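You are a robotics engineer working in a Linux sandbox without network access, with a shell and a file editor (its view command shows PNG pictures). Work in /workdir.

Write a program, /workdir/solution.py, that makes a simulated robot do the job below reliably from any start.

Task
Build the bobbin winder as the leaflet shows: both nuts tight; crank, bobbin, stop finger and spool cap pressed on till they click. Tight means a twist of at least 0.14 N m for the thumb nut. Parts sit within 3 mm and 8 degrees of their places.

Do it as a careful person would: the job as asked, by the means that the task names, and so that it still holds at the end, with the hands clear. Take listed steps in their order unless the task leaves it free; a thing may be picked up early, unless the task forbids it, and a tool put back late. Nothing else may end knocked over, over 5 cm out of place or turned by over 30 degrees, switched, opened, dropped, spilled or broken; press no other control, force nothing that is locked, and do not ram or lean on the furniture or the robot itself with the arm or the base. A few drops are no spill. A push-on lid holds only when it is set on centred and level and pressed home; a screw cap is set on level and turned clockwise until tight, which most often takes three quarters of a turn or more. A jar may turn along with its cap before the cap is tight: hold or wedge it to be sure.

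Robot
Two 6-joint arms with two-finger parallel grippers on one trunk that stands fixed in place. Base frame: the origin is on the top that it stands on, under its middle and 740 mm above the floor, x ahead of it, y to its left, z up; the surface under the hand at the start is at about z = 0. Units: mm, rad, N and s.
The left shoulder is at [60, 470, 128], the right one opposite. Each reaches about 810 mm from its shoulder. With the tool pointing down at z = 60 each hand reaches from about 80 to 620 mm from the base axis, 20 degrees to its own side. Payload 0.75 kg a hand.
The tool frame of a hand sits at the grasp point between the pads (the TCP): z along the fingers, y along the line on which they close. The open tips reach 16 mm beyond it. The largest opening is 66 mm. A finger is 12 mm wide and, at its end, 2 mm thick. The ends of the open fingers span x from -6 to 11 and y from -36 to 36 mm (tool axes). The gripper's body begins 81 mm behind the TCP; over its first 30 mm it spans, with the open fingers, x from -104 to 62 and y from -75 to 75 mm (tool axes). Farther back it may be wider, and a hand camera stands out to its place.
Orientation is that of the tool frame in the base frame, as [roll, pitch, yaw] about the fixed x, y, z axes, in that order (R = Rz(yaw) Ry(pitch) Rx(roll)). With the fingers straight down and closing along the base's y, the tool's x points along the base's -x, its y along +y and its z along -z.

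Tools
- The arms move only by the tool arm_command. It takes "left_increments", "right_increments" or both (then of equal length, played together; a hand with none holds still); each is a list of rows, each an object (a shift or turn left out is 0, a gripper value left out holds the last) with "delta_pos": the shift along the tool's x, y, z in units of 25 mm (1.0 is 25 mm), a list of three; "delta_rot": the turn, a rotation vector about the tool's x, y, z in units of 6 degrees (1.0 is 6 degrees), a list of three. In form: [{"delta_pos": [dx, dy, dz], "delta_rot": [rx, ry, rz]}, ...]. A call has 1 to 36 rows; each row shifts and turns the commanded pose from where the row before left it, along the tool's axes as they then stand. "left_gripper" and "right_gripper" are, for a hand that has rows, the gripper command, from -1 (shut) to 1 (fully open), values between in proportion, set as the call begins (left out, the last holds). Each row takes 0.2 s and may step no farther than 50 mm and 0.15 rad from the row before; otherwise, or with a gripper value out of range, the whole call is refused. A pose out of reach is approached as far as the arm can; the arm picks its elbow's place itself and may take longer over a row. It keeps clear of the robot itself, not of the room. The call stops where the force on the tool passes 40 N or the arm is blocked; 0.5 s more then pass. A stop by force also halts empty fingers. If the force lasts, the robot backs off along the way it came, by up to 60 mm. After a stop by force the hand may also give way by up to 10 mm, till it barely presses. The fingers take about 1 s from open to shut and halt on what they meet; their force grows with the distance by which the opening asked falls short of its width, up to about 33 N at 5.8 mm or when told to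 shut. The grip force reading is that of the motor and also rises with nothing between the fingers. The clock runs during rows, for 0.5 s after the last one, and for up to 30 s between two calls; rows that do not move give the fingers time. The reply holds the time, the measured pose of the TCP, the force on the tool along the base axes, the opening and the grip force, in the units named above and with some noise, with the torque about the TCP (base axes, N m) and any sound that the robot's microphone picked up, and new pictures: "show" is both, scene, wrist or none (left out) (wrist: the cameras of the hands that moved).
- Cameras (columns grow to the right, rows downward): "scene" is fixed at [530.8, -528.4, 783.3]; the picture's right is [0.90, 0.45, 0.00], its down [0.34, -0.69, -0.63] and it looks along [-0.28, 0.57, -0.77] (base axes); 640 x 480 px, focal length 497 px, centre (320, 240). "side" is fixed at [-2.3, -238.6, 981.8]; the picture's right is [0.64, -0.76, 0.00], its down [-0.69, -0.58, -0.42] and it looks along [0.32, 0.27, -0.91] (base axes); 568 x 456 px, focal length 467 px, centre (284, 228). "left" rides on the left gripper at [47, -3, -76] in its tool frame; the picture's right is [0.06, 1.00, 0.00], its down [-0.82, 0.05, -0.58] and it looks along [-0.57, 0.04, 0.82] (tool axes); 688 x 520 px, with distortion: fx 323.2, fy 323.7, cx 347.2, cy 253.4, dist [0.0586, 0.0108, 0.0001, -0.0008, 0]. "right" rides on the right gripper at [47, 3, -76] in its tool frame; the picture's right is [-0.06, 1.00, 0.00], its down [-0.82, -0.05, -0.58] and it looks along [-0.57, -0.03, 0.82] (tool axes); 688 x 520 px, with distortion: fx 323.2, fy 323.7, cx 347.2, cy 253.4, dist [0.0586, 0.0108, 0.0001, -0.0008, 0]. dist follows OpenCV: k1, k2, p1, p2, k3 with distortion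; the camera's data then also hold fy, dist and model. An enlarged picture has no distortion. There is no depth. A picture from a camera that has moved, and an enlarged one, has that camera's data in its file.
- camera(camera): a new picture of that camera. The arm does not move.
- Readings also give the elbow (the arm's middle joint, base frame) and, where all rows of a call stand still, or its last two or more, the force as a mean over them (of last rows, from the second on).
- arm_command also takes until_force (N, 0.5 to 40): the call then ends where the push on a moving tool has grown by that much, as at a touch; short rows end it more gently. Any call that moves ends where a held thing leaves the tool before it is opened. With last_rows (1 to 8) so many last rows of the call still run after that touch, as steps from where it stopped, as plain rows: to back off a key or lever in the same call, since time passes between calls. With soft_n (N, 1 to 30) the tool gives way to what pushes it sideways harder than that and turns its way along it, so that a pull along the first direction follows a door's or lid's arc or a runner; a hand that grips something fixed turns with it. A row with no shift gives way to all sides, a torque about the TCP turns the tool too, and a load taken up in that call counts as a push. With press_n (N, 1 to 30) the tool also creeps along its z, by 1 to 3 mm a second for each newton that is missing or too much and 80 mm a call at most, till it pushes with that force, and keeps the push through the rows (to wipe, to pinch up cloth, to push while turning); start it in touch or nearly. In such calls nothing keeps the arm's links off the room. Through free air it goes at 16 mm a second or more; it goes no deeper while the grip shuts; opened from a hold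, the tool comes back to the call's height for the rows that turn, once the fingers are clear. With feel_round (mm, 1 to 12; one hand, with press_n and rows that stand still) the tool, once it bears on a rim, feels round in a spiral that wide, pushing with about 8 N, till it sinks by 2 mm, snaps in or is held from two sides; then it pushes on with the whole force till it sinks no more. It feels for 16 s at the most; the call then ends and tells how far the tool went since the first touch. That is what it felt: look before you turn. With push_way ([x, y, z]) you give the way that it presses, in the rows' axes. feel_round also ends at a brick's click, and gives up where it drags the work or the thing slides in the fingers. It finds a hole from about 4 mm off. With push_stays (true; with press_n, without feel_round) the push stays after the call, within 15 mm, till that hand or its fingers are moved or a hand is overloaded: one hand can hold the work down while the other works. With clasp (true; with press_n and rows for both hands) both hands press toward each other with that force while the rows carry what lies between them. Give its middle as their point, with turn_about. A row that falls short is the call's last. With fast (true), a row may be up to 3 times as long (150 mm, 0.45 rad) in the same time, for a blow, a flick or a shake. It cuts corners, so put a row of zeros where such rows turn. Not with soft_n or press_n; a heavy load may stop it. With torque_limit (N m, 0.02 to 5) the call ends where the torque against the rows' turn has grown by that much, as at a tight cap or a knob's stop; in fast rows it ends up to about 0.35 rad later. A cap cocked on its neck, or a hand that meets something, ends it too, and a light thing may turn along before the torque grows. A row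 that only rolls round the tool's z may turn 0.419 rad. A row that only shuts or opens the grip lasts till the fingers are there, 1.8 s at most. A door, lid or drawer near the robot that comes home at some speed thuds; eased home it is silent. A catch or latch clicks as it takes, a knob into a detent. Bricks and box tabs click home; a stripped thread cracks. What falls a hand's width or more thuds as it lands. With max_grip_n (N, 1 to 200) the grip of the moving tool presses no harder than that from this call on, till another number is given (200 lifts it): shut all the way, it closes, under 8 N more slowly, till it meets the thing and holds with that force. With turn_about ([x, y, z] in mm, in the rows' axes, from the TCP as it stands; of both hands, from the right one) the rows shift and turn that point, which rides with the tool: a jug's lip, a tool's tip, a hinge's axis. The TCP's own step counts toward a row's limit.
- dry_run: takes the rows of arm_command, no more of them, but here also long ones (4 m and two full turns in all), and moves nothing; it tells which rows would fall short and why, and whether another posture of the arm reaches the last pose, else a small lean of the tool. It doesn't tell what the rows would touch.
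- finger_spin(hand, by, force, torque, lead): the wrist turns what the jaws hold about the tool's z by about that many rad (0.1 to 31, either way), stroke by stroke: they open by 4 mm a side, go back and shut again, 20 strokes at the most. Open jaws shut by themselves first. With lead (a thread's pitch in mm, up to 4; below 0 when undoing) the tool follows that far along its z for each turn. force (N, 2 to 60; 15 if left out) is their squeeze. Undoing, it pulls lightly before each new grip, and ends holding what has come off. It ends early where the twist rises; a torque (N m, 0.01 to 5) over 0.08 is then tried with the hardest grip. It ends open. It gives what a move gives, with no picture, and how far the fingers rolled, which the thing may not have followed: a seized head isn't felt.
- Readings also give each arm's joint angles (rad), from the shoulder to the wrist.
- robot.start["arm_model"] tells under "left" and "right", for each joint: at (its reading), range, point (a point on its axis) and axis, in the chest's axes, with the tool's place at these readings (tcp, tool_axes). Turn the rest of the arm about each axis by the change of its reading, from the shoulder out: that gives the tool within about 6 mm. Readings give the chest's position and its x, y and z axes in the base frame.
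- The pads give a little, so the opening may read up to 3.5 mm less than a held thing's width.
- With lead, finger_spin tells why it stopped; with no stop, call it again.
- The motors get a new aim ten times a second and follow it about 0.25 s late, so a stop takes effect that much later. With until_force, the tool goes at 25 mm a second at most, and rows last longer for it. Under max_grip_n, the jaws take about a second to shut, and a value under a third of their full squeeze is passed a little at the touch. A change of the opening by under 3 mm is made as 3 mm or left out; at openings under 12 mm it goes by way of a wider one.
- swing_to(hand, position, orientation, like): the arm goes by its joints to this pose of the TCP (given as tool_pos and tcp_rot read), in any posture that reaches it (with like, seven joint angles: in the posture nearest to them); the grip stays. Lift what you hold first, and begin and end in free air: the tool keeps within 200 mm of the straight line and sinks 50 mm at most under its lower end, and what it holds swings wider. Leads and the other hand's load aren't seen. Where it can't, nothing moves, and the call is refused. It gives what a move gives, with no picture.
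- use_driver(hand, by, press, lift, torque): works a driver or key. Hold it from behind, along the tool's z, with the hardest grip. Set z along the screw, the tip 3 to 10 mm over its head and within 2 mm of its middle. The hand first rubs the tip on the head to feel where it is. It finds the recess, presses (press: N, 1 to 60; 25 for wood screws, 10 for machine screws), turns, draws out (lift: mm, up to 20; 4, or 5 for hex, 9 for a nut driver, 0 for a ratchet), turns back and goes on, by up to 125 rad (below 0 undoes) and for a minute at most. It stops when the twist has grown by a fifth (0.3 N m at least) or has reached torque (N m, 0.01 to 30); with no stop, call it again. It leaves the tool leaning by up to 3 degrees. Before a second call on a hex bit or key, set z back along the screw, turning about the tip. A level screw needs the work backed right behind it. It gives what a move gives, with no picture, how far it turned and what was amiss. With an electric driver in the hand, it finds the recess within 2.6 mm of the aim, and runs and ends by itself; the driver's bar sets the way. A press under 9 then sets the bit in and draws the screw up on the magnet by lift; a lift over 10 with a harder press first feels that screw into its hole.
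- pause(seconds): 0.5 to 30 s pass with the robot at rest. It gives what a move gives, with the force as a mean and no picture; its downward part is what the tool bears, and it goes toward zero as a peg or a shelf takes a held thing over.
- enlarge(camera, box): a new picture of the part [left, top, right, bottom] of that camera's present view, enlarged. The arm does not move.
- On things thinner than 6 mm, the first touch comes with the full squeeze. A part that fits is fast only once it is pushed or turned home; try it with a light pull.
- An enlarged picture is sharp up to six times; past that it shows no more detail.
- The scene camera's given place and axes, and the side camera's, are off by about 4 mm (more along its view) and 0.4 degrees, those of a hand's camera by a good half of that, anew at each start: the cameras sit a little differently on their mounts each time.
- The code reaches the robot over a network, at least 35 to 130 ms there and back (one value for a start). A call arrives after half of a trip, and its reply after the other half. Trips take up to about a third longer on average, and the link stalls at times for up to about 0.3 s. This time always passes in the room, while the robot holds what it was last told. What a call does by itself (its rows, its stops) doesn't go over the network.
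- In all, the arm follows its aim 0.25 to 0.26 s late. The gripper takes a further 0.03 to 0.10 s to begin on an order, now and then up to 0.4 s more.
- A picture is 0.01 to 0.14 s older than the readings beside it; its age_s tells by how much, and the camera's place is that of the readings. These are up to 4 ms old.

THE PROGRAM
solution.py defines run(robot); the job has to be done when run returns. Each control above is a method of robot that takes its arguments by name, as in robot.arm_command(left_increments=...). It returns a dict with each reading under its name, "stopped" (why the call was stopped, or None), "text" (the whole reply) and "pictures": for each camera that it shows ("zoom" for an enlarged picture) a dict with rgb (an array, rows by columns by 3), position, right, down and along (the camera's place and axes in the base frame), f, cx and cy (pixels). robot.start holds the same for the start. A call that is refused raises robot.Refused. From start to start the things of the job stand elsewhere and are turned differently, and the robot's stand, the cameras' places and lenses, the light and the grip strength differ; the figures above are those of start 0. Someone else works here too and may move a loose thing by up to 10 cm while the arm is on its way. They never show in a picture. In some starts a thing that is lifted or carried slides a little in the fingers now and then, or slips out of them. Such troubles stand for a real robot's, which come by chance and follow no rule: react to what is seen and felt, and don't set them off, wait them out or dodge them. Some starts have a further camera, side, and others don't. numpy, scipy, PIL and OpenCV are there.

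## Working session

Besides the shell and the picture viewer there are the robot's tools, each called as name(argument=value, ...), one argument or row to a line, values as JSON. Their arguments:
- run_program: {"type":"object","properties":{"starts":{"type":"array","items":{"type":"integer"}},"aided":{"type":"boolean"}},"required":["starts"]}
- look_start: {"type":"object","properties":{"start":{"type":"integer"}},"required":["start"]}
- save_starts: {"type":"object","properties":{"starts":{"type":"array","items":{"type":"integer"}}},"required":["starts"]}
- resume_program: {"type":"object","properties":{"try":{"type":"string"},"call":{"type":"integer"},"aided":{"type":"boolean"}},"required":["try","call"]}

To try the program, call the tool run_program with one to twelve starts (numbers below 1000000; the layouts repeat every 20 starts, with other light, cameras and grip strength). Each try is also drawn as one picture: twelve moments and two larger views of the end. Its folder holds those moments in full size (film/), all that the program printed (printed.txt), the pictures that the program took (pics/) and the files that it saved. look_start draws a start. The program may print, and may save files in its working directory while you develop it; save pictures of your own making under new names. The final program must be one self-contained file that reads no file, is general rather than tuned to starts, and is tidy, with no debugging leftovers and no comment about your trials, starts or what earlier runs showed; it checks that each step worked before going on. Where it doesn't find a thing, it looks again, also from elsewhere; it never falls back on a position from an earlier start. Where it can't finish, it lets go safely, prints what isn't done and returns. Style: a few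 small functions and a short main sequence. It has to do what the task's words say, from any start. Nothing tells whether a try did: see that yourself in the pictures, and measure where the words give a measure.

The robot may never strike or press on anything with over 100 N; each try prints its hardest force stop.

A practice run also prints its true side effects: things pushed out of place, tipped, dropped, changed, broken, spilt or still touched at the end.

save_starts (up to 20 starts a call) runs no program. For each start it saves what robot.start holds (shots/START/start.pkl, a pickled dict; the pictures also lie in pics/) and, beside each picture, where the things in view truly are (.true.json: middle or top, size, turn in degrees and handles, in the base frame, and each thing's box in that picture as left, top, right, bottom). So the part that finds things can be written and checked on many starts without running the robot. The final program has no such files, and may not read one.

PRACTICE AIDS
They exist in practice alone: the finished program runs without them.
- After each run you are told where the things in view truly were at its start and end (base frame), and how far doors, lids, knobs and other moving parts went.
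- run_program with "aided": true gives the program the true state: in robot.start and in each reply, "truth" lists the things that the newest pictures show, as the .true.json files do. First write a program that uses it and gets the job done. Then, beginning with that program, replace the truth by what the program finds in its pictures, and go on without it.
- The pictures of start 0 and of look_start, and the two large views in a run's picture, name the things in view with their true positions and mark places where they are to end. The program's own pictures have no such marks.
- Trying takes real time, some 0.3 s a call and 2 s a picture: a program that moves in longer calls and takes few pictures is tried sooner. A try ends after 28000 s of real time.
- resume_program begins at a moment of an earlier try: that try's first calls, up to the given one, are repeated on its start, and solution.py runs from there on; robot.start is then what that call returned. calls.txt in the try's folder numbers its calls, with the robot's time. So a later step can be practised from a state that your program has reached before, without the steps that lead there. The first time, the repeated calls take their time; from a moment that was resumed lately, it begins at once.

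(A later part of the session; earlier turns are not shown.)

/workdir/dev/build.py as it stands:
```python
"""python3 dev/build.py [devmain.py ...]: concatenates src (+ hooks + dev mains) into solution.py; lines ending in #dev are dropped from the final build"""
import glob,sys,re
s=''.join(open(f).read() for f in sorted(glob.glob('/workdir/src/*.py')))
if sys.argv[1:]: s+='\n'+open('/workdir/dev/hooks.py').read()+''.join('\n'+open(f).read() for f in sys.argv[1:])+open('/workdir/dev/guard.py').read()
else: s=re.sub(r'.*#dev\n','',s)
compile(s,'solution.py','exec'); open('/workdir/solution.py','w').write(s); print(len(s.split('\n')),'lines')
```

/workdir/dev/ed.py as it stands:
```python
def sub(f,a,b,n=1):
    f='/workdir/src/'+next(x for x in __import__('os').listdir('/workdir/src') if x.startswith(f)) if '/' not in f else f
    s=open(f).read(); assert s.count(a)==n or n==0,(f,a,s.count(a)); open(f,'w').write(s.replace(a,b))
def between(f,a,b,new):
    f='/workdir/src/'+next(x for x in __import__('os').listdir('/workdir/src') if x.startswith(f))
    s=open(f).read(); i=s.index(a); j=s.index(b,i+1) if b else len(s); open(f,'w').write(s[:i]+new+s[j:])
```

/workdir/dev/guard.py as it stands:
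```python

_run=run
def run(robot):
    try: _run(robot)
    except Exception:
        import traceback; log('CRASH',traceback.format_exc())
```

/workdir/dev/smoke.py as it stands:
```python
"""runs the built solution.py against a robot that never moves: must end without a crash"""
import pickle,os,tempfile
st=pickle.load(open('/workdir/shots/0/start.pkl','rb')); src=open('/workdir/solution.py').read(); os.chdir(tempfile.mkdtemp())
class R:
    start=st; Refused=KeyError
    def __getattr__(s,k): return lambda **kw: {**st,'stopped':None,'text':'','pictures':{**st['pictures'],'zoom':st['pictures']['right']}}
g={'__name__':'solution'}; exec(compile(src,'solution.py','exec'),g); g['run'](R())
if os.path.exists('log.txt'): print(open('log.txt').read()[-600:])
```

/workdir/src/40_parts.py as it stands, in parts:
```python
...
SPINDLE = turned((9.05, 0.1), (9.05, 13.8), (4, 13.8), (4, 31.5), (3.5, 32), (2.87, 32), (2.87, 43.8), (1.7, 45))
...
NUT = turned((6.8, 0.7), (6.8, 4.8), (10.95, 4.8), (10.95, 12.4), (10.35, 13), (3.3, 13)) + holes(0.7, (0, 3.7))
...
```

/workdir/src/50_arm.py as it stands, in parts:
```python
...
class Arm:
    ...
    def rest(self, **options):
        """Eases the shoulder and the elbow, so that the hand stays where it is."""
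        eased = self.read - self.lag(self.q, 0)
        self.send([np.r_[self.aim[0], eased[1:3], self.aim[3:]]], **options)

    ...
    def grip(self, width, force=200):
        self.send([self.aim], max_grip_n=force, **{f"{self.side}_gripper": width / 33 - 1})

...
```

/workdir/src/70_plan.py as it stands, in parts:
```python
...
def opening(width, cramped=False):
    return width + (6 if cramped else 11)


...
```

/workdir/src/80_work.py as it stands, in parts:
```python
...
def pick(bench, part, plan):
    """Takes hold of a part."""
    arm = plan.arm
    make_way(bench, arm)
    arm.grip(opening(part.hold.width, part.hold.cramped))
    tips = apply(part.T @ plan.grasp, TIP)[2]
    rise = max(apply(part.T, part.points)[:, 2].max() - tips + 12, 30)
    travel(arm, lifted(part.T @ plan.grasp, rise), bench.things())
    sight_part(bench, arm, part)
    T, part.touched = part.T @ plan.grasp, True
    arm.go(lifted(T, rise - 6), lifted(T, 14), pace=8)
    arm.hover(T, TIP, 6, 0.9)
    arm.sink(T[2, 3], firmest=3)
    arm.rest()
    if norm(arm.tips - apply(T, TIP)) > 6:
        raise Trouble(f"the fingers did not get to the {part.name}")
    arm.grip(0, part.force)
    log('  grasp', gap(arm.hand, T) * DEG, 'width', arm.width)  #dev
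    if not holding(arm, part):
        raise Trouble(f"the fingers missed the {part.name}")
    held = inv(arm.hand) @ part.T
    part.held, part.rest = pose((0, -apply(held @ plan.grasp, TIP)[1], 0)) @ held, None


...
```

```bash
cd /workdir && python3 - <<'E'
exec(open('dev/ed.py').read())
sub('80','''    arm.rest()
    arm.grip(opening(part.width, part.shape is NUT))
    part.free = True''','''    arm.rest()
    arm.grip(opening(part.width, part.shape in (NUT, SPINDLE)))
    part.free = True''')
E
cat dev/m_lost.py; awk '$2>1530' runs/072_start194/calls.txt | grep -v "arm_command\|dry_run" | awk '{printf "%s:%s:%s ", $1,$2,substr($4,1,3)}'; echo; ls runs/072_start194/pics | grep png | sort -n | tail -62 | tr '\n' ' '; grep CHECKP runs/073_start194/log.txt | tail -5
```

```text
# dev: goes on after a recorded fall; the case is told by the start and the clock
import re
def resumed(robot):
    log('START',time.strftime('%X'),os.getcwd())
    d,k,cp,n=open('/workdir/dev/lost.txt').read().split(); k=int(k)
    b=restore(robot,f'/workdir/runs/{d}/cp_{cp}.pkl'); robot.n=int(n); b.case=k
    for a in b.arms: a.note(robot.start); a.aim=a.read
    return b
def build(bench):
    part=bench.parts[bench.case]; arm=next(a for a in bench.arms if not a.parked)
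    for q in bench.parts:
        if q.T is not None and q.T[0,3]>800: q.fitted=False
    arm.sync(); part.touched=True; part.rest=None; part.setbacks=1; tips=arm.tips
    arm.grip(40); arm.rise(40); part.lose(tips)
    build_in(bench,part); log('RECOVERED',part.name)
Bench.__init__=lambda s,robot: None
1059:1543.1:swi 1061:1543.9:enl 1062:1545.1:enl 1065:1549.9:swi 1069:1556.1:enl 1070:1557.0:enl 1071:1558.6:swi 1074:1563.6:enl 1075:1565.2:swi 1078:1572.8:enl 1079:1574.5:swi 1082:1580.8:enl 1083:1581.7:enl 1084:1583.4:swi 1087:1586.9:enl 1088:1587.7:enl 1089:1588.5:enl 1090:1590.1:swi 1093:1595.2:enl 1094:1596.3:enl 1095:1597.2:enl 1096:1598.7:swi 1099:1606.5:enl 1100:1607.3:enl 1101:1608.0:enl 1102:1609.5:swi 1105:1615.9:enl 1106:1616.9:enl 1107:1617.8:enl 1108:1619.4:swi 1110:1623.7:swi 1114:1629.1:swi 1117:1633.9:enl 1118:1634.6:enl 1119:1636.1:swi 1122:1639.9:enl 1123:1640.6:enl 1124:1642.2:swi 1127:1647.1:enl 1128:1647.8:enl 1129:1648.5:enl 1130:1649.3:enl 1131:1650.8:swi 1134:1655.9:enl 1135:1656.6:enl 1136:1657.3:enl 1137:1658.9:swi 1139:1662.6:swi 1142:1666.0:enl 1143:1666.6:enl 1144:1668.1:swi 1147:1672.7:enl 1148:1673.4:enl 1149:1674.1:enl 1150:1675.7:swi 1153:1679.4:enl 1154:1680.3:enl 1155:1681.0:enl 1156:1681.8:enl 1157:1683.3:swi 1160:1688.6:enl 1161:1689.3:enl 1162:1690.0:enl 1163:1690.8:enl 1164:1691.5:enl 1165:1693.0:swi 1168:1697.9:enl 1169:1698.7:enl 1170:1699.4:enl 1171:1700.1:enl 1172:1700.9:enl 1173:1701.6:enl 1174:1703.2:swi 1176:1707.0:swi 1179:1711.3:swi 1182:1716.3:enl 1183:1717.0:enl 1184:1718.6:swi 1187:1722.2:enl 1188:1723.8:swi 1191:1727.3:enl 1192:1728.8:swi 1194:1732.4:swi 1197:1736.0:enl 1198:1736.7:enl 1199:1738.2:swi 1202:1742.9:enl 1203:1743.6:enl 1204:1744.3:enl 1205:1745.0:enl 1206:1746.5:swi 1209:1750.2:enl 1210:1751.1:enl 1211:1751.9:enl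 1212:1752.7:enl 1213:1754.2:swi 1216:1758.0:enl 1217:1758.7:enl 1218:1759.4:enl 1219:1760.2:enl 1220:1760.9:enl 1221:1762.5:swi 1223:1766.0:swi 1226:1770.2:swi 1229:1775.0:enl 1230:1776.6:swi 1233:1780.3:enl 1234:1781.9:swi 1237:1786.9:enl 1238:1787.8:enl 1239:1789.5:swi 1241:1793.6:swi 1244:1797.2:enl 1245:1798.0:enl 1246:1799.6:swi 1249:1804.4:enl 1250:1805.2:enl 1251:1806.1:enl 1252:1806.9:enl 1253:1808.5:swi 1256:1812.3:enl 1257:1813.1:enl 1258:1814.7:swi 1261:1819.7:enl 1262:1820.5:enl 1263:1821.4:enl 1267:1826.7:swi 
1226_zoom.png 1227_zoom.png 1228_zoom.png 1229_zoom.png 1230_zoom.png 1233_left.png 1234_zoom.png 1235_zoom.png 1236_zoom.png 1237_zoom.png 1238_zoom.png 1239_zoom.png 1245_right.png 1248_right.png 1249_zoom.png 1250_zoom.png 1253_right.png 1254_zoom.png 1257_right.png 1258_zoom.png 1263_left.png 1264_zoom.png 1265_zoom.png 1268_left.png 1269_zoom.png 1270_zoom.png 1271_zoom.png 1272_zoom.png 1275_left.png 1276_zoom.png 1277_zoom.png 1278_zoom.png 1279_zoom.png 1282_left.png 1283_zoom.png 1284_zoom.png 1285_zoom.png 1286_zoom.png 1287_zoom.png 1292_right.png 1295_right.png 1296_zoom.png 1299_right.png 1300_zoom.png 1303_right.png 1304_zoom.png 1305_zoom.png 1311_left.png 1312_zoom.png 1313_zoom.png 1316_left.png 1317_zoom.png 1318_zoom.png 1319_zoom.png 1320_zoom.png 1323_left.png 1324_zoom.png 1325_zoom.png 1328_left.png 1329_zoom.png 1330_zoom.png 1331_zoom.png CHECKPOINT 10 1064 clock 1569.4 12:17:21 cpu 144
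CHECKPOINT 11 1097 clock 1611.8 12:17:58 cpu 149
CHECKPOINT 12 1134 clock 1665.7 12:18:55 cpu 154
CHECKPOINT 13 1170 clock 1716.8 12:19:42 cpu 159
CHECKPOINT 14 1239 clock 1814.1 12:21:58 cpu 169
```

```bash
cd /workdir && echo "073_start194 12 11 1062" > dev/lost.txt && python3 dev/build.py dev/m_lost.py
```

```text
2160 lines
```

resume_program(
  try="072_start194",
  call=1062,
)

```text
start 194: the program ran to its end; ended at 1718 s after 123 calls; force stops 0; side effects: none; picture: runs/074_start194/film.png
truly, at the start (base frame, mm): drive wheel middle [266.0, -149.0, 24.0], turned 174.0 degrees; idler hub middle [193.0, 212.0, 7.0], turned 165.0 degrees; rubber tyre middle [39.0, 161.0, 5.0], turned 73.0 degrees; spindle middle [368.0, -37.0, 23.0], turned 39.0 degrees; bridge plate middle [286.0, 32.0, 16.0], turned -97.0 degrees; spool pin middle [306.0, 171.0, 49.0], turned -97.0 degrees; felt pad middle [319.0, 274.0, 20.0], turned -97.0 degrees; thread spool middle [164.0, 349.0, 26.0], turned -69.0 degrees; thread guide middle [312.0, 223.0, 32.0], turned -97.0 degrees; thumb nut middle [364.0, -231.0, 7.0], turned -52.0 degrees; thumb nut middle [268.0, -224.0, 7.0], turned 38.0 degrees; crank middle [-28.0, -252.0, 8.0], turned 136.0 degrees; bobbin middle [352.0, 96.0, 6.0], turned -38.0 degrees; stop finger middle [94.0, -4.0, 6.0], turned 4.0 degrees; spool cap middle [120.0, -294.0, 6.0], turned 34.0 degrees; leaflet middle [508.0, 49.0, 133.0], turned -91.0 degrees
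truly, at the end (base frame, mm): drive wheel middle [155.0, -18.0, 42.0], turned -170.0 degrees; idler hub middle [155.0, 25.0, 25.0], turned 138.0 degrees; rubber tyre middle [155.0, 25.0, 26.0], turned 78.0 degrees; spindle middle [155.0, 51.0, 41.0], turned 73.0 degrees; bridge plate middle [155.0, 8.0, 38.0], turned -90.0 degrees; spool pin middle [188.0, 123.0, 57.0], turned -120.0 degrees; felt pad middle [188.0, 122.0, 32.0], turned -29.0 degrees; thread spool middle [164.0, 349.0, 26.0], turned -69.0 degrees; thread guide middle [201.0, 89.0, 40.0], turned -90.0 degrees; thumb nut middle [155.0, 79.0, 48.0], turned -177.0 degrees; thumb nut middle [155.0, -63.0, 48.0], turned 59.0 degrees; crank middle [155.0, -34.0, 73.0], turned -90.0 degrees; bobbin middle [155.0, 51.0, 56.0], turned -67.0 degrees; stop finger middle [182.0, 50.0, 56.0], turned -88.0 degrees; spool cap middle [120.0, -294.0, 6.0], turned 34.0 degrees; pin rest middle [313.0, 223.0, 13.0], turned -97.0 degrees
Not fitted: thread spool, spool cap
```

```bash
cd /workdir; grep -v "dry" runs/074_start194/log.txt | sed 's/  */ /g' | cut -c1-130 | head -70
```

```text
START 12:46:55 /workdir/runs/074_start194
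 found felt pad 0.57 [ 93.3 304.51 16.1 ] tilt 90
PLAN felt pad left 1089 [140. 220. 16.9] yaw 31 211 lean 109
 seen 1094 [ 0.29 0.22 -1.52 0.52 -0.88 -0.16] score 0.81 share 0.77
 grasp [-0.18 -0.05 0.37 0.27 -0.29 -0.14] width 32.9
 held 1106 [-0.41 0.06 0.56 0.1 -0.69 -0. ] tilt 89.5 share 0.81 0.81 pinch [ 2.32 0.06 14.13]
 set down [-1.48 -0.11 -5.39 0.64 0.51 -0.14] [-3.6 5.9 5.8]
PLAN felt pad left 1116 [140. 220. 3.47] yaw 211 180 lean 43
 seen 1121 [ 3.6 1.75 -2.19 0.18 -0.31 -0.28] score 0.79 share 0.79
 grasp [-0.85 -0.53 -0.88 -0.37 0.12 0.08] width 32.8
 held 1133 [-1.03 0.1 -0.23 0.07 -0.28 0. ] tilt 0.1 share 0.89 0.89 pinch [ 3.07 0.11 13.09]
 set down [-0.34 -1.59 1.36 -0.39 0.23 -0.07] [ 0.5 5.8 16.7]
PLAN felt pad left 1142 seated yaw 315 270 lean -0
 seen 1147 [ 2.86 0.73 -1.03 -0.2 -0.29 0. ] score 0.94 share 0.84
 grasp [-0.24 -0.74 0.98 -0.27 -0.2 -0.2 ] width 33.5
 held 1158 [-0.68 -0.01 -0.12 0.18 0.11 0. ] tilt 0.7 share 0.81 0.81 pinch [ 2.47 -0. 15.44]
 base 1159 [ 1.57 2.08 -0.66 -0.16 -0.26 -0.48] share 0.76
 mate spool pin [ 0.01 -0.07 0.04] share 0.87
 engage True 1171 [-0.95 -0.03 -5.08 0.87 0.24 -0.29] F [-1.2 3.5 1.1] w 33.5
 down lead 68.0 1172 [ 0.1 -0.19 -68.27 0.05 -0.17 0. ] F [ 0. -0.7 7.8] w 33.5
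 base 1179 [ 1.06 -1.14 -1.48 -0.22 1.49 -0.43] share 0.59
 inspect 1180 [-0. 1.09 1.06 -0.04 -1.32 0. ] score 0.90 share 0.84
RECOVERED felt pad
END 1718.4
```

```bash
cd /workdir && export OMP_NUM_THREADS=1 && python3 dev/build.py dev/m_none.py && python3 -W ignore dev/smoke.py 2>&1 | tail -3
```

```text
2144 lines
FAILED 24 the base was not found
END 0.0
```

run_program(
  starts=[224,225,226,227,228,229,230,231,232,233,234,235],
)

```text
start 224: the program ran to its end; ended at 1807 s after 1223 calls; force stops 0; side effects: none; picture: runs/075_start224/film.png
truly, at the start (base frame, mm): drive wheel middle [183.0, -165.0, 24.0], turned -143.0 degrees; idler hub middle [332.0, 287.0, 7.0], turned -74.0 degrees; rubber tyre middle [246.0, 416.0, 5.0], turned 3.0 degrees; spindle middle [92.0, 273.0, 23.0], turned -128.0 degrees; bridge plate middle [305.0, 46.0, 16.0], turned -104.0 degrees; spool pin middle [236.0, 242.0, 49.0], turned -106.0 degrees; felt pad middle [266.0, 342.0, 20.0], turned -106.0 degrees; thread spool middle [156.0, 319.0, 26.0], turned 134.0 degrees; thread guide middle [251.0, 292.0, 32.0], turned -106.0 degrees; thumb nut middle [150.0, -367.0, 7.0], turned 90.0 degrees; thumb nut middle [195.0, -250.0, 7.0], turned 89.0 degrees; crank middle [305.0, -91.0, 8.0], turned -33.0 degrees; bobbin middle [327.0, 232.0, 6.0], turned 144.0 degrees; stop finger middle [196.0, -336.0, 6.0], turned -59.0 degrees; spool cap middle [-27.0, -82.0, 6.0], turned 71.0 degrees; bridge rest middle [305.0, 47.0, 6.0], turned -104.0 degrees
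truly, at the end (base frame, mm): drive wheel middle [149.0, -41.0, 42.0], turned -123.0 degrees; idler hub middle [147.0, 2.0, 25.0], turned -131.0 degrees; rubber tyre middle [147.0, 2.0, 26.0], turned -69.0 degrees; spindle middle [145.0, 27.0, 41.0], turned -139.0 degrees; bridge plate middle [148.0, -16.0, 38.0], turned -86.0 degrees; spool pin middle [171.0, 101.0, 57.0], turned -136.0 degrees; felt pad middle [171.0, 101.0, 32.0], turned 4.0 degrees; thread spool middle [171.0, 101.0, 60.0], turned 125.0 degrees; thread guide middle [188.0, 69.0, 40.0], turned -86.0 degrees; thumb nut middle [143.0, 56.0, 48.0], turned 49.0 degrees; thumb nut middle [153.0, -86.0, 48.0], turned 100.0 degrees; crank middle [150.0, -57.0, 73.0], turned -86.0 degrees; bobbin middle [145.0, 27.0, 56.0], turned 119.0 degrees; stop finger middle [172.0, 29.0, 56.0], turned -83.0 degrees; spool cap middle [171.0, 101.0, 93.0], turned 76.0 degrees; pin rest middle [251.0, 289.0, 13.0], turned -107.0 degrees
The bobbin winder is built.

start 225: the program ran to its end; ended at 1633 s after 1103 calls; force stops 0; side effects: none; picture: runs/075_start225/film.png
truly, at the start (base frame, mm): drive wheel middle [154.0, -146.0, 24.0], turned -42.0 degrees; idler hub middle [109.0, 216.0, 7.0], turned -63.0 degrees; rubber tyre middle [366.0, 39.0, 5.0], turned -74.0 degrees; spindle middle [447.0, 327.0, 23.0], turned -20.0 degrees; bridge plate middle [451.0, -51.0, 16.0], turned -102.0 degrees; spool pin middle [246.0, 121.0, 49.0], turned -118.0 degrees; felt pad middle [295.0, 213.0, 20.0], turned -118.0 degrees; thread spool middle [252.0, 341.0, 26.0], turned -132.0 degrees; thread guide middle [270.0, 167.0, 32.0], turned -118.0 degrees; thumb nut middle [371.0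, -157.0, 7.0], turned 141.0 degrees; thumb nut middle [351.0, -269.0, 7.0], turned -50.0 degrees; crank middle [414.0, -374.0, 8.0], turned 126.0 degrees; bobbin middle [369.0, 171.0, 6.0], turned -102.0 degrees; stop finger middle [152.0, -353.0, 6.0], turned -44.0 degrees; spool cap middle [209.0, -272.0, 6.0], turned 122.0 degrees; winder base middle [270.0, -70.0, 29.0], turned -90.0 degrees
truly, at the end (base frame, mm): drive wheel middle [251.0, -122.0, 42.0], turned -57.0 degrees; idler hub middle [250.0, -78.0, 25.0], turned -53.0 degrees; rubber tyre middle [251.0, -78.0, 26.0], turned -50.0 degrees; spindle middle [250.0, -53.0, 41.0], turned -85.0 degrees; bridge plate middle [251.0, -95.0, 38.0], turned -89.0 degrees; spool pin middle [281.0, 19.0, 57.0], turned -117.0 degrees; felt pad middle [281.0, 18.0, 32.0], turned 1.0 degrees; thread spool middle [282.0, 19.0, 60.0], turned -163.0 degrees; thread guide middle [296.0, -15.0, 40.0], turned -89.0 degrees; thumb nut middle [250.0, -25.0, 48.0], turned 105.0 degrees; thumb nut middle [251.0, -167.0, 48.0], turned -29.0 degrees; crank middle [251.0, -137.0, 73.0], turned -89.0 degrees; bobbin middle [250.0, -53.0, 56.0], turned -130.0 degrees; stop finger middle [278.0, -52.0, 56.0], turned -90.0 degrees; spool cap middle [281.0, 19.0, 93.0], turned 122.0 degrees; pin rest middle [270.0, 167.0, 13.0], turned -118.0 degrees
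The bobbin winder is built.

start 226: the program ran to its end; ended at 1658 s after 1121 calls; force stops 0; side effects: none; picture: runs/075_start226/film.png
truly, at the start (base frame, mm): drive wheel middle [200.0, -366.0, 24.0], turned 61.0 degrees; idler hub middle [251.0, 251.0, 7.0], turned -20.0 degrees; rubber tyre middle [206.0, 186.0, 5.0], turned 107.0 degrees; spindle middle [397.0, 26.0, 23.0], turned -168.0 degrees; bridge plate middle [291.0, -60.0, 16.0], turned -76.0 degrees; spool pin middle [304.0, 76.0, 49.0], turned -86.0 degrees; felt pad middle [296.0, 180.0, 20.0], turned -86.0 degrees; thread spool middle [85.0, 149.0, 26.0], turned -137.0 degrees; thread guide middle [300.0, 128.0, 32.0], turned -86.0 degrees; thumb nut middle [385.0, -180.0, 7.0], turned -36.0 degrees; thumb nut middle [259.0, -215.0, 7.0], turned 132.0 degrees; crank middle [348.0, -355.0, 8.0], turned -112.0 degrees; bobbin middle [304.0, 237.0, 6.0], turned 50.0 degrees; stop finger middle [254.0, -297.0, 6.0], turned -87.0 degrees; spool cap middle [373.0, 104.0, 6.0], turned -149.0 degrees; pin rest middle [300.0, 128.0, 13.0], turned -86.0 degrees
truly, at the end (base frame, mm): drive wheel middle [155.0, -66.0, 42.0], turned 106.0 degrees; idler hub middle [155.0, -23.0, 25.0], turned -56.0 degrees; rubber tyre middle [155.0, -23.0, 26.0], turned 90.0 degrees; spindle middle [155.0, 2.0, 41.0], turned -91.0 degrees; bridge plate middle [155.0, -40.0, 38.0], turned -90.0 degrees; spool pin middle [187.0, 73.0, 57.0], turned -102.0 degrees; felt pad middle [187.0, 73.0, 32.0], turned 45.0 degrees; thread spool middle [187.0, 73.0, 60.0], turned -121.0 degrees; thread guide middle [200.0, 40.0, 40.0], turned -90.0 degrees; thumb nut middle [155.0, 30.0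, 48.0], turned -36.0 degrees; thumb nut middle [155.0, -112.0, 48.0], turned 100.0 degrees; crank middle [155.0, -82.0, 73.0], turned -91.0 degrees; bobbin middle [155.0, 2.0, 56.0], turned 22.0 degrees; stop finger middle [182.0, 3.0, 56.0], turned -94.0 degrees; spool cap middle [187.0, 73.0, 93.0], turned -179.0 degrees; pin rest middle [300.0, 128.0, 13.0], turned -86.0 degrees
The bobbin winder is built.

start 227: the program ran to its end; ended at 1782 s after 1149 calls; force stops 0; side effects: none; picture: runs/075_start227/film.png
truly, at the start (base frame, mm): drive wheel middle [273.0, -411.0, 24.0], turned -28.0 degrees; idler hub middle [461.0, 238.0, 7.0], turned 114.0 degrees; rubber tyre middle [205.0, 328.0, 5.0], turned -120.0 degrees; spindle middle [325.0, 247.0, 23.0], turned -100.0 degrees; bridge plate middle [383.0, 69.0, 16.0], turned -87.0 degrees; spool pin middle [393.0, 209.0, 49.0], turned -92.0 degrees; felt pad middle [397.0, 313.0, 20.0], turned -92.0 degrees; thread spool middle [463.0, 437.0, 26.0], turned -65.0 degrees; thread guide middle [395.0, 261.0, 32.0], turned -92.0 degrees; thumb nut middle [150.0, -71.0, 7.0], turned 68.0 degrees; thumb nut middle [382.0, -239.0, 7.0], turned 37.0 degrees; crank middle [216.0, -213.0, 8.0], turned -85.0 degrees; bobbin middle [259.0, 250.0, 6.0], turned -51.0 degrees; stop finger middle [98.0, -298.0, 6.0], turned 23.0 degrees; spool cap middle [402.0, -77.0, 6.0], turned -22.0 degrees; winder base middle [270.0, 30.0, 29.0], turned -90.0 degrees
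truly, at the end (base frame, mm): drive wheel middle [249.0, -16.0, 42.0], turned 24.0 degrees; idler hub middle [250.0, 27.0, 25.0], turned 86.0 degrees; rubber tyre middle [249.0, 27.0, 26.0], turned -176.0 degrees; spindle middle [250.0, 52.0, 41.0], turned -130.0 degrees; bridge plate middle [250.0, 9.0, 38.0], turned -91.0 degrees; spool pin middle [283.0, 123.0, 57.0], turned -122.0 degrees; felt pad middle [283.0, 124.0, 32.0], turned 29.0 degrees; thread spool middle [282.0, 123.0, 60.0], turned -126.0 degrees; thread guide middle [296.0, 90.0, 40.0], turned -90.0 degrees; thumb nut middle [249.0, -61.0, 48.0], turned 36.0 degrees; thumb nut middle [250.0, 81.0, 48.0], turned 80.0 degrees; crank middle [250.0, -32.0, 73.0], turned -90.0 degrees; bobbin middle [250.0, 52.0, 56.0], turned -82.0 degrees; stop finger middle [278.0, 53.0, 56.0], turned -93.0 degrees; spool cap middle [283.0, 123.0, 93.0], turned 143.0 degrees; pin rest middle [397.0, 261.0, 13.0], turned -93.0 degrees
crank: the fingers did not get to the crank
The bobbin winder is built.

start 228: the program ran to its end; ended at 1763 s after 1164 calls; force stops 0; side effects: none; picture: runs/075_start228/film.png
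truly, at the start (base frame, mm): drive wheel middle [53.0, -250.0, 24.0], turned -92.0 degrees; idler hub middle [-11.0, 125.0, 7.0], turned 114.0 degrees; rubber tyre middle [123.0, 199.0, 5.0], turned -122.0 degrees; spindle middle [165.0, -240.0, 23.0], turned 83.0 degrees; bridge plate middle [273.0, -24.0, 16.0], turned -90.0 degrees; spool pin middle [220.0, 139.0, 49.0], turned -78.0 degrees; felt pad middle [198.0, 241.0, 20.0], turned -78.0 degrees; thread spool middle [314.0, 106.0, 26.0], turned 155.0 degrees; thread guide middle [209.0, 190.0, 32.0], turned -78.0 degrees; thumb nut middle [284.0, -337.0, 7.0], turned 31.0 degrees; thumb nut middle [170.0, -411.0, 7.0], turned 6.0 degrees; crank middle [396.0, -403.0, 8.0], turned 165.0 degrees; bobbin middle [92.0, 315.0, 6.0], turned -126.0 degrees; stop finger middle [324.0, -217.0, 6.0], turned 155.0 degrees; spool cap middle [338.0, -3.0, 6.0], turned -117.0 degrees; bridge rest middle [273.0, -23.0, 6.0], turned -90.0 degrees
truly, at the end (base frame, mm): drive wheel middle [106.0, -118.0, 42.0], turned -107.0 degrees; idler hub middle [106.0, -75.0, 25.0], turned 131.0 degrees; rubber tyre middle [106.0, -75.0, 26.0], turned -139.0 degrees; bridge plate middle [107.0, -93.0, 38.0], turned -90.0 degrees; spool pin middle [137.0, 22.0, 57.0], turned -87.0 degrees; felt pad middle [138.0, 22.0, 32.0], turned -104.0 degrees; thread spool middle [137.0, 22.0, 60.0], turned 142.0 degrees; thread guide middle [152.0, -11.0, 40.0], turned -91.0 degrees; thumb nut middle [106.0, -22.0, 48.0], turned 22.0 degrees; thumb nut middle [106.0, -164.0, 48.0], turned 56.0 degrees; crank middle [106.0, -134.0, 73.0], turned -89.0 degrees; bobbin middle [106.0, -50.0, 56.0], turned -138.0 degrees; stop finger middle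 [133.0, -50.0, 56.0], turned -89.0 degrees; spool cap middle [137.0, 22.0, 93.0], turned -95.0 degrees; thread cone middle [500.0, 425.0, 57.0], turned -20.0 degrees; pin rest middle [210.0, 187.0, 13.0], turned -78.0 degrees
idler hub: stopped in row 10 (left hand): the held thing left the tool; the commanded pose is now the measured one
The bobbin winder is built.

start 229: the program ran to its end; ended at 1811 s after 1224 calls; force stops 1, the hardest at 40 N; side effects: none; picture: runs/075_start229/film.png
truly, at the start (base frame, mm): drive wheel middle [101.0, -336.0, 24.0], turned -53.0 degrees; idler hub middle [432.0, 132.0, 7.0], turned -94.0 degrees; rubber tyre middle [177.0, 369.0, 5.0], turned -59.0 degrees; spindle middle [309.0, 69.0, 23.0], turned 159.0 degrees; bridge plate middle [365.0, -48.0, 16.0], turned -57.0 degrees; spool pin middle [357.0, 147.0, 49.0], turned -62.0 degrees; felt pad middle [309.0, 239.0, 20.0], turned -62.0 degrees; thread spool middle [230.0, 114.0, 26.0], turned -166.0 degrees; thread guide middle [333.0, 193.0, 32.0], turned -62.0 degrees; thumb nut middle [436.0, -274.0, 7.0], turned -139.0 degrees; thumb nut middle [282.0, -378.0, 7.0], turned 125.0 degrees; crank middle [361.0, -232.0, 8.0], turned -173.0 degrees; bobbin middle [420.0, 72.0, 6.0], turned 105.0 degrees; spool cap middle [180.0, -304.0, 6.0], turned -15.0 degrees; bridge rest middle [365.0, -47.0, 6.0], turned -57.0 degrees; pin rest middle [333.0, 193.0, 13.0], turned -62.0 degrees
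truly, at the end (base frame, mm): drive wheel middle [198.0, -128.0, 42.0], turned -129.0 degrees; idler hub middle [197.0, -85.0, 25.0], turned -147.0 degrees; rubber tyre middle [197.0, -85.0, 26.0], turned -120.0 degrees; spindle middle [196.0, -60.0, 41.0], turned 159.0 degrees; bridge plate middle [197.0, -102.0, 38.0], turned -88.0 degrees; spool pin middle [226.0, 13.0, 57.0], turned -84.0 degrees; felt pad middle [226.0, 13.0, 32.0], turned 62.0 degrees; thread spool middle [226.0, 13.0, 60.0], turned -179.0 degrees; thread guide middle [241.0, -20.0, 40.0], turned -88.0 degrees; thumb nut middle [195.0, -31.0, 48.0], turned -139.0 degrees; thumb nut middle [200.0, -173.0, 48.0], turned 130.0 degrees; crank middle [199.0, -144.0, 73.0], turned -88.0 degrees; bobbin middle [196.0, -60.0, 56.0], turned 53.0 degrees; stop finger middle [224.0, -59.0, 56.0], turned -85.0 degrees; spool cap middle [226.0, 13.0, 93.0], turned 1.0 degrees; pin rest middle [336.0, 188.0, 13.0], turned -62.0 degrees
drive wheel: the drive wheel is not where it was
spindle: stopped in row 1 (left hand): the force on the tool passed its limit at 40 N (the readings are from after the stop); the commanded pose is now the measured one
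The bobbin winder is built.

start 230: the program ran to its end; ended at 1687 s after 1113 calls; force stops 0; side effects: none; picture: runs/075_start230/film.png
truly, at the start (base frame, mm): drive wheel middle [138.0, -222.0, 24.0], turned 34.0 degrees; idler hub middle [253.0, 251.0, 7.0], turned 134.0 degrees; rubber tyre middle [352.0, 408.0, 5.0], turned 61.0 degrees; spindle middle [332.0, 333.0, 23.0], turned -73.0 degrees; bridge plate middle [393.0, 38.0, 16.0], turned -120.0 degrees; spool pin middle [423.0, 237.0, 49.0], turned -80.0 degrees; felt pad middle [405.0, 339.0, 20.0], turned -80.0 degrees; thread spool middle [103.0, 247.0, 26.0], turned -2.0 degrees; thread guide middle [414.0, 288.0, 32.0], turned -80.0 degrees; thumb nut middle [273.0, -317.0, 7.0], turned -127.0 degrees; thumb nut middle [293.0, -208.0, 7.0], turned 41.0 degrees; crank middle [363.0, -310.0, 8.0], turned 177.0 degrees; bobbin middle [184.0, 231.0, 6.0], turned 57.0 degrees; stop finger middle [143.0, -123.0, 6.0], turned 105.0 degrees; spool cap middle [387.0, -85.0, 6.0], turned 35.0 degrees; winder base middle [270.0, 30.0, 29.0], turned -90.0 degrees
truly, at the end (base frame, mm): drive wheel middle [252.0, -20.0, 42.0], turned 19.0 degrees; idler hub middle [252.0, 23.0, 25.0], turned 89.0 degrees; bridge plate middle [253.0, 5.0, 38.0], turned -90.0 degrees; spool pin middle [286.0, 119.0, 57.0], turned -95.0 degrees; felt pad middle [286.0, 119.0, 32.0], turned -150.0 degrees; thread spool middle [286.0, 119.0, 60.0], turned 12.0 degrees; thread guide middle [299.0, 87.0, 40.0], turned -91.0 degrees; thumb nut middle [251.0, -65.0, 48.0], turned -122.0 degrees; thumb nut middle [253.0, 77.0, 48.0], turned 10.0 degrees; crank middle [252.0, -36.0, 73.0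], turned -90.0 degrees; bobbin middle [252.0, 49.0, 56.0], turned 42.0 degrees; stop finger middle [280.0, 48.0, 56.0], turned -91.0 degrees; spool cap middle [286.0, 119.0, 93.0], turned -158.0 degrees; pin rest middle [417.0, 284.0, 13.0], turned -80.0 degrees; bridge rest middle [393.0, 39.0, 6.0], turned -120.0 degrees; winder base middle [266.0, 25.0, 29.0], turned -91.0 degrees
The bobbin winder is built.

start 231: the program ran to its end; ended at 1707 s after 1080 calls; force stops 0; side effects: none; picture: runs/075_start231/film.png
truly, at the start (base frame, mm): drive wheel middle [90.0, -244.0, 24.0], turned -91.0 degrees; idler hub middle [290.0, 375.0, 7.0], turned -45.0 degrees; rubber tyre middle [121.0, 211.0, 5.0], turned -144.0 degrees; spindle middle [200.0, 403.0, 23.0], turned -134.0 degrees; bridge plate middle [324.0, 68.0, 16.0], turned -101.0 degrees; spool pin middle [411.0, 136.0, 49.0], turned -92.0 degrees; felt pad middle [415.0, 240.0, 20.0], turned -92.0 degrees; thread spool middle [290.0, 254.0, 26.0], turned 37.0 degrees; thread guide middle [413.0, 188.0, 32.0], turned -92.0 degrees; thumb nut middle [267.0, -144.0, 7.0], turned -52.0 degrees; thumb nut middle [312.0, -329.0, 7.0], turned 73.0 degrees; crank middle [403.0, -162.0, 8.0], turned -131.0 degrees; bobbin middle [124.0, 340.0, 6.0], turned 27.0 degrees; stop finger middle [256.0, -200.0, 6.0], turned -84.0 degrees; spool cap middle [170.0, -156.0, 6.0], turned 10.0 degrees; winder base middle [220.0, 30.0, 29.0], turned -90.0 degrees
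truly, at the end (base frame, mm): drive wheel middle [201.0, -17.0, 42.0], turned -105.0 degrees; idler hub middle [201.0, 27.0, 25.0], turned -105.0 degrees; rubber tyre middle [201.0, 26.0, 26.0], turned -163.0 degrees; spindle middle [202.0, 52.0, 41.0], turned 179.0 degrees; bridge plate middle [201.0, 8.0, 38.0], turned -91.0 degrees; spool pin middle [234.0, 122.0, 57.0], turned -114.0 degrees; felt pad middle [234.0, 122.0, 32.0], turned -137.0 degrees; thread spool middle [234.0, 122.0, 60.0], turned 21.0 degrees; thread guide middle [248.0, 89.0, 40.0], turned -91.0 degrees; thumb nut middle [202.0, 80.0, 48.0], turned -95.0 degrees; thumb nut middle [200.0, -62.0, 48.0], turned 26.0 degrees; crank middle [201.0, -33.0, 73.0], turned -90.0 degrees; bobbin middle [202.0, 52.0, 56.0], turned 37.0 degrees; stop finger middle [229.0, 52.0, 56.0], turned -92.0 degrees; spool cap middle [234.0, 122.0, 93.0], turned 25.0 degrees; pin rest middle [412.0, 187.0, 13.0], turned -93.0 degrees
The bobbin winder is built.

start 232: the program ran to its end; ended at 1764 s after 1153 calls; force stops 0; side effects: none; picture: runs/075_start232/film.png
truly, at the start (base frame, mm): drive wheel middle [41.0, -242.0, 24.0], turned -60.0 degrees; idler hub middle [439.0, 54.0, 7.0], turned -14.0 degrees; rubber tyre middle [412.0, 265.0, 5.0], turned -6.0 degrees; spindle middle [247.0, 230.0, 23.0], turned 58.0 degrees; bridge plate middle [414.0, -123.0, 16.0], turned -101.0 degrees; spool pin middle [362.0, 80.0, 49.0], turned -91.0 degrees; felt pad middle [365.0, 184.0, 20.0], turned -91.0 degrees; thread spool middle [170.0, 89.0, 26.0], turned -176.0 degrees; thread guide middle [364.0, 132.0, 32.0], turned -91.0 degrees; thumb nut middle [356.0, -19.0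, 7.0], turned 172.0 degrees; thumb nut middle [215.0, -484.0, 7.0], turned 103.0 degrees; crank middle [248.0, -251.0, 8.0], turned -4.0 degrees; bobbin middle [217.0, 99.0, 6.0], turned 3.0 degrees; stop finger middle [331.0, -246.0, 6.0], turned -77.0 degrees; spool cap middle [269.0, -386.0, 6.0], turned 112.0 degrees; winder base middle [270.0, -70.0, 29.0], turned -90.0 degrees
truly, at the end (base frame, mm): drive wheel middle [244.0, -132.0, 42.0], turned -86.0 degrees; idler hub middle [241.0, -89.0, 25.0], turned -39.0 degrees; rubber tyre middle [241.0, -89.0, 26.0], turned -61.0 degrees; spindle middle [240.0, -63.0, 41.0], turned 30.0 degrees; bridge plate middle [242.0, -106.0, 38.0], turned -87.0 degrees; spool pin middle [269.0, 10.0, 57.0], turned -118.0 degrees; felt pad middle [269.0, 10.0, 32.0], turned 33.0 degrees; thread spool middle [269.0, 10.0, 60.0], turned -175.0 degrees; thread guide middle [284.0, -23.0, 40.0], turned -87.0 degrees; thumb nut middle [239.0, -35.0, 48.0], turned 119.0 degrees; thumb nut middle [245.0, -177.0, 48.0], turned 140.0 degrees; crank middle [244.0, -147.0, 73.0], turned -88.0 degrees; bobbin middle [240.0, -63.0, 56.0], turned 108.0 degrees; stop finger middle [268.0, -62.0, 56.0], turned -88.0 degrees; spool cap middle [269.0, 10.0, 93.0], turned 161.0 degrees; pin rest middle [365.0, 127.0, 13.0], turned -92.0 degrees
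crank: the crank has swung in the fingers
The bobbin winder is built.

start 233: the program ran to its end; ended at 1743 s after 1124 calls; force stops 0; side effects: none; picture: runs/075_start233/film.png
truly, at the start (base frame, mm): drive wheel middle [83.0, -249.0, 24.0], turned 139.0 degrees; idler hub middle [445.0, -35.0, 7.0], turned -82.0 degrees; rubber tyre middle [239.0, 315.0, 5.0], turned 20.0 degrees; spindle middle [242.0, 137.0, 23.0], turned -131.0 degrees; bridge plate middle [335.0, 23.0, 16.0], turned -112.0 degrees; spool pin middle [357.0, 172.0, 49.0], turned -88.0 degrees; felt pad middle [354.0, 276.0, 20.0], turned -88.0 degrees; thread spool middle [420.0, 306.0, 26.0], turned -165.0 degrees; thread guide middle [355.0, 224.0, 32.0], turned -88.0 degrees; thumb nut middle [317.0, -201.0, 7.0], turned -108.0 degrees; thumb nut middle [355.0, -289.0, 7.0], turned -175.0 degrees; crank middle [475.0, -297.0, 8.0], turned 18.0 degrees; bobbin middle [277.0, 230.0, 6.0], turned 36.0 degrees; stop finger middle [166.0, -205.0, 6.0], turned 98.0 degrees; spool cap middle [375.0, -113.0, 6.0], turned -83.0 degrees; pin rest middle [355.0, 224.0, 13.0], turned -88.0 degrees
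truly, at the end (base frame, mm): drive wheel middle [201.0, -73.0, 42.0], turned 133.0 degrees; idler hub middle [201.0, -30.0, 25.0], turned -14.0 degrees; rubber tyre middle [201.0, -30.0, 26.0], turned -24.0 degrees; spindle middle [200.0, -4.0, 41.0], turned -146.0 degrees; bridge plate middle [201.0, -46.0, 38.0], turned -89.0 degrees; spool pin middle [231.0, 67.0, 57.0], turned -118.0 degrees; felt pad middle [231.0, 67.0, 32.0], turned -149.0 degrees; thread spool middle [231.0, 68.0, 60.0], turned 151.0 degrees; thread guide middle [245.0, 35.0, 40.0], turned -89.0 degrees; thumb nut middle [202.0, -118.0, 48.0], turned -85.0 degrees; thumb nut middle [200.0, 24.0, 48.0], turned 122.0 degrees; crank middle [202.0, -88.0, 73.0], turned -89.0 degrees; bobbin middle [200.0, -4.0, 56.0], turned 6.0 degrees; stop finger middle [228.0, -4.0, 56.0], turned -89.0 degrees; spool cap middle [231.0, 67.0, 93.0], turned -54.0 degrees; pin rest middle [356.0, 224.0, 13.0], turned -88.0 degrees
idler hub: stopped in row 6 (right hand): the held thing left the tool; the commanded pose is now the measured one
The bobbin winder is built.

start 234: the program ran to its end; ended at 1956 s after 1245 calls; force stops 1, the hardest at 40 N; side effects: none; picture: runs/075_start234/film.png
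truly, at the start (base frame, mm): drive wheel middle [266.0, -149.0, 24.0], turned 174.0 degrees; idler hub middle [193.0, 212.0, 7.0], turned 165.0 degrees; rubber tyre middle [39.0, 161.0, 5.0], turned 73.0 degrees; spindle middle [368.0, -37.0, 23.0], turned 39.0 degrees; bridge plate middle [286.0, 32.0, 16.0], turned -97.0 degrees; spool pin middle [306.0, 171.0, 49.0], turned -97.0 degrees; felt pad middle [319.0, 274.0, 20.0], turned -97.0 degrees; thread spool middle [164.0, 349.0, 26.0], turned -69.0 degrees; thread guide middle [312.0, 223.0, 32.0], turned -97.0 degrees; thumb nut middle [364.0, -231.0, 7.0], turned -52.0 degrees; thumb nut middle [268.0, -224.0, 7.0], turned 38.0 degrees; crank middle [-28.0, -252.0, 8.0], turned 136.0 degrees; bobbin middle [352.0, 96.0, 6.0], turned -38.0 degrees; stop finger middle [94.0, -4.0, 6.0], turned 4.0 degrees; spool cap middle [120.0, -294.0, 6.0], turned 34.0 degrees; leaflet middle [508.0, 49.0, 133.0], turned -91.0 degrees
truly, at the end (base frame, mm): drive wheel middle [154.0, -11.0, 42.0], turned -168.0 degrees; idler hub middle [153.0, 32.0, 25.0], turned 136.0 degrees; rubber tyre middle [153.0, 32.0, 26.0], turned 74.0 degrees; spindle middle [154.0, 58.0, 41.0], turned 58.0 degrees; bridge plate middle [154.0, 16.0, 38.0], turned -90.0 degrees; spool pin middle [186.0, 129.0, 57.0], turned -131.0 degrees; felt pad middle [185.0, 129.0, 32.0], turned -135.0 degrees; thread spool middle [185.0, 129.0, 60.0], turned -98.0 degrees; thread guide middle [199.0, 96.0, 40.0], turned -90.0 degrees; thumb nut middle [154.0, -56.0, 48.0], turned -48.0 degrees; thumb nut middle [153.0, 86.0, 48.0], turned 4.0 degrees; crank middle [154.0, -27.0, 73.0], turned -89.0 degrees; bobbin middle [154.0, 58.0, 56.0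], turned -62.0 degrees; stop finger middle [181.0, 58.0, 56.0], turned -89.0 degrees; spool cap middle [186.0, 129.0, 93.0], turned -131.0 degrees; pin rest middle [313.0, 218.0, 13.0], turned -98.0 degrees
thumb nut: the thumb nut is not where it was
crank: stopped in row 8 (right hand): the held thing left the tool; the commanded pose is now the measured one
The bobbin winder is built.

start 235: the program ran to its end; ended at 1787 s after 1171 calls; force stops 0; side effects: none; picture: runs/075_start235/film.png
truly, at the start (base frame, mm): drive wheel middle [216.0, -232.0, 24.0], turned -31.0 degrees; idler hub middle [508.0, 213.0, 7.0], turned 180.0 degrees; rubber tyre middle [425.0, 348.0, 5.0], turned -21.0 degrees; spindle middle [216.0, 182.0, 23.0], turned 152.0 degrees; bridge plate middle [323.0, -40.0, 16.0], turned -87.0 degrees; spool pin middle [423.0, 159.0, 49.0], turned -88.0 degrees; felt pad middle [420.0, 263.0, 20.0], turned -88.0 degrees; thread spool middle [-3.0, 105.0, 26.0], turned -172.0 degrees; thread guide middle [422.0, 211.0, 32.0], turned -88.0 degrees; thumb nut middle [128.0, -115.0, 7.0], turned 58.0 degrees; thumb nut middle [89.0, -314.0, 7.0], turned -37.0 degrees; crank middle [293.0, -342.0, 8.0], turned -68.0 degrees; bobbin middle [336.0, 93.0, 6.0], turned 126.0 degrees; stop finger middle [140.0, -221.0, 6.0], turned 35.0 degrees; spool cap middle [395.0, -227.0, 6.0], turned 157.0 degrees; bridge rest middle [323.0, -39.0, 6.0], turned -87.0 degrees
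truly, at the end (base frame, mm): drive wheel middle [201.0, -73.0, 42.0], turned -15.0 degrees; idler hub middle [200.0, -29.0, 25.0], turned -162.0 degrees; rubber tyre middle [200.0, -30.0, 26.0], turned -86.0 degrees; spindle middle [200.0, -4.0, 41.0], turned 146.0 degrees; bridge plate middle [200.0, -47.0, 38.0], turned -89.0 degrees; spool pin middle [230.0, 68.0, 57.0], turned -105.0 degrees; felt pad middle [230.0, 68.0, 32.0], turned -149.0 degrees; thread spool middle [230.0, 68.0, 60.0], turned 176.0 degrees; thread guide middle [245.0, 35.0, 40.0], turned -89.0 degrees; thumb nut middle [202.0, -118.0, 48.0], turned -83.0 degrees; thumb nut middle [199.0, 24.0, 48.0], turned -72.0 degrees; crank middle [202.0, -88.0, 73.0], turned -89.0 degrees; bobbin middle [200.0, -4.0, 56.0], turned 114.0 degrees; stop finger middle [227.0, -3.0, 56.0], turned -91.0 degrees; spool cap middle [230.0, 68.0, 93.0], turned -154.0 degrees; pin rest middle [422.0, 209.0, 13.0], turned -88.0 degrees
crank: the crank has swung in the fingers
crank: the crank has swung in the fingers
The bobbin winder is built.
```

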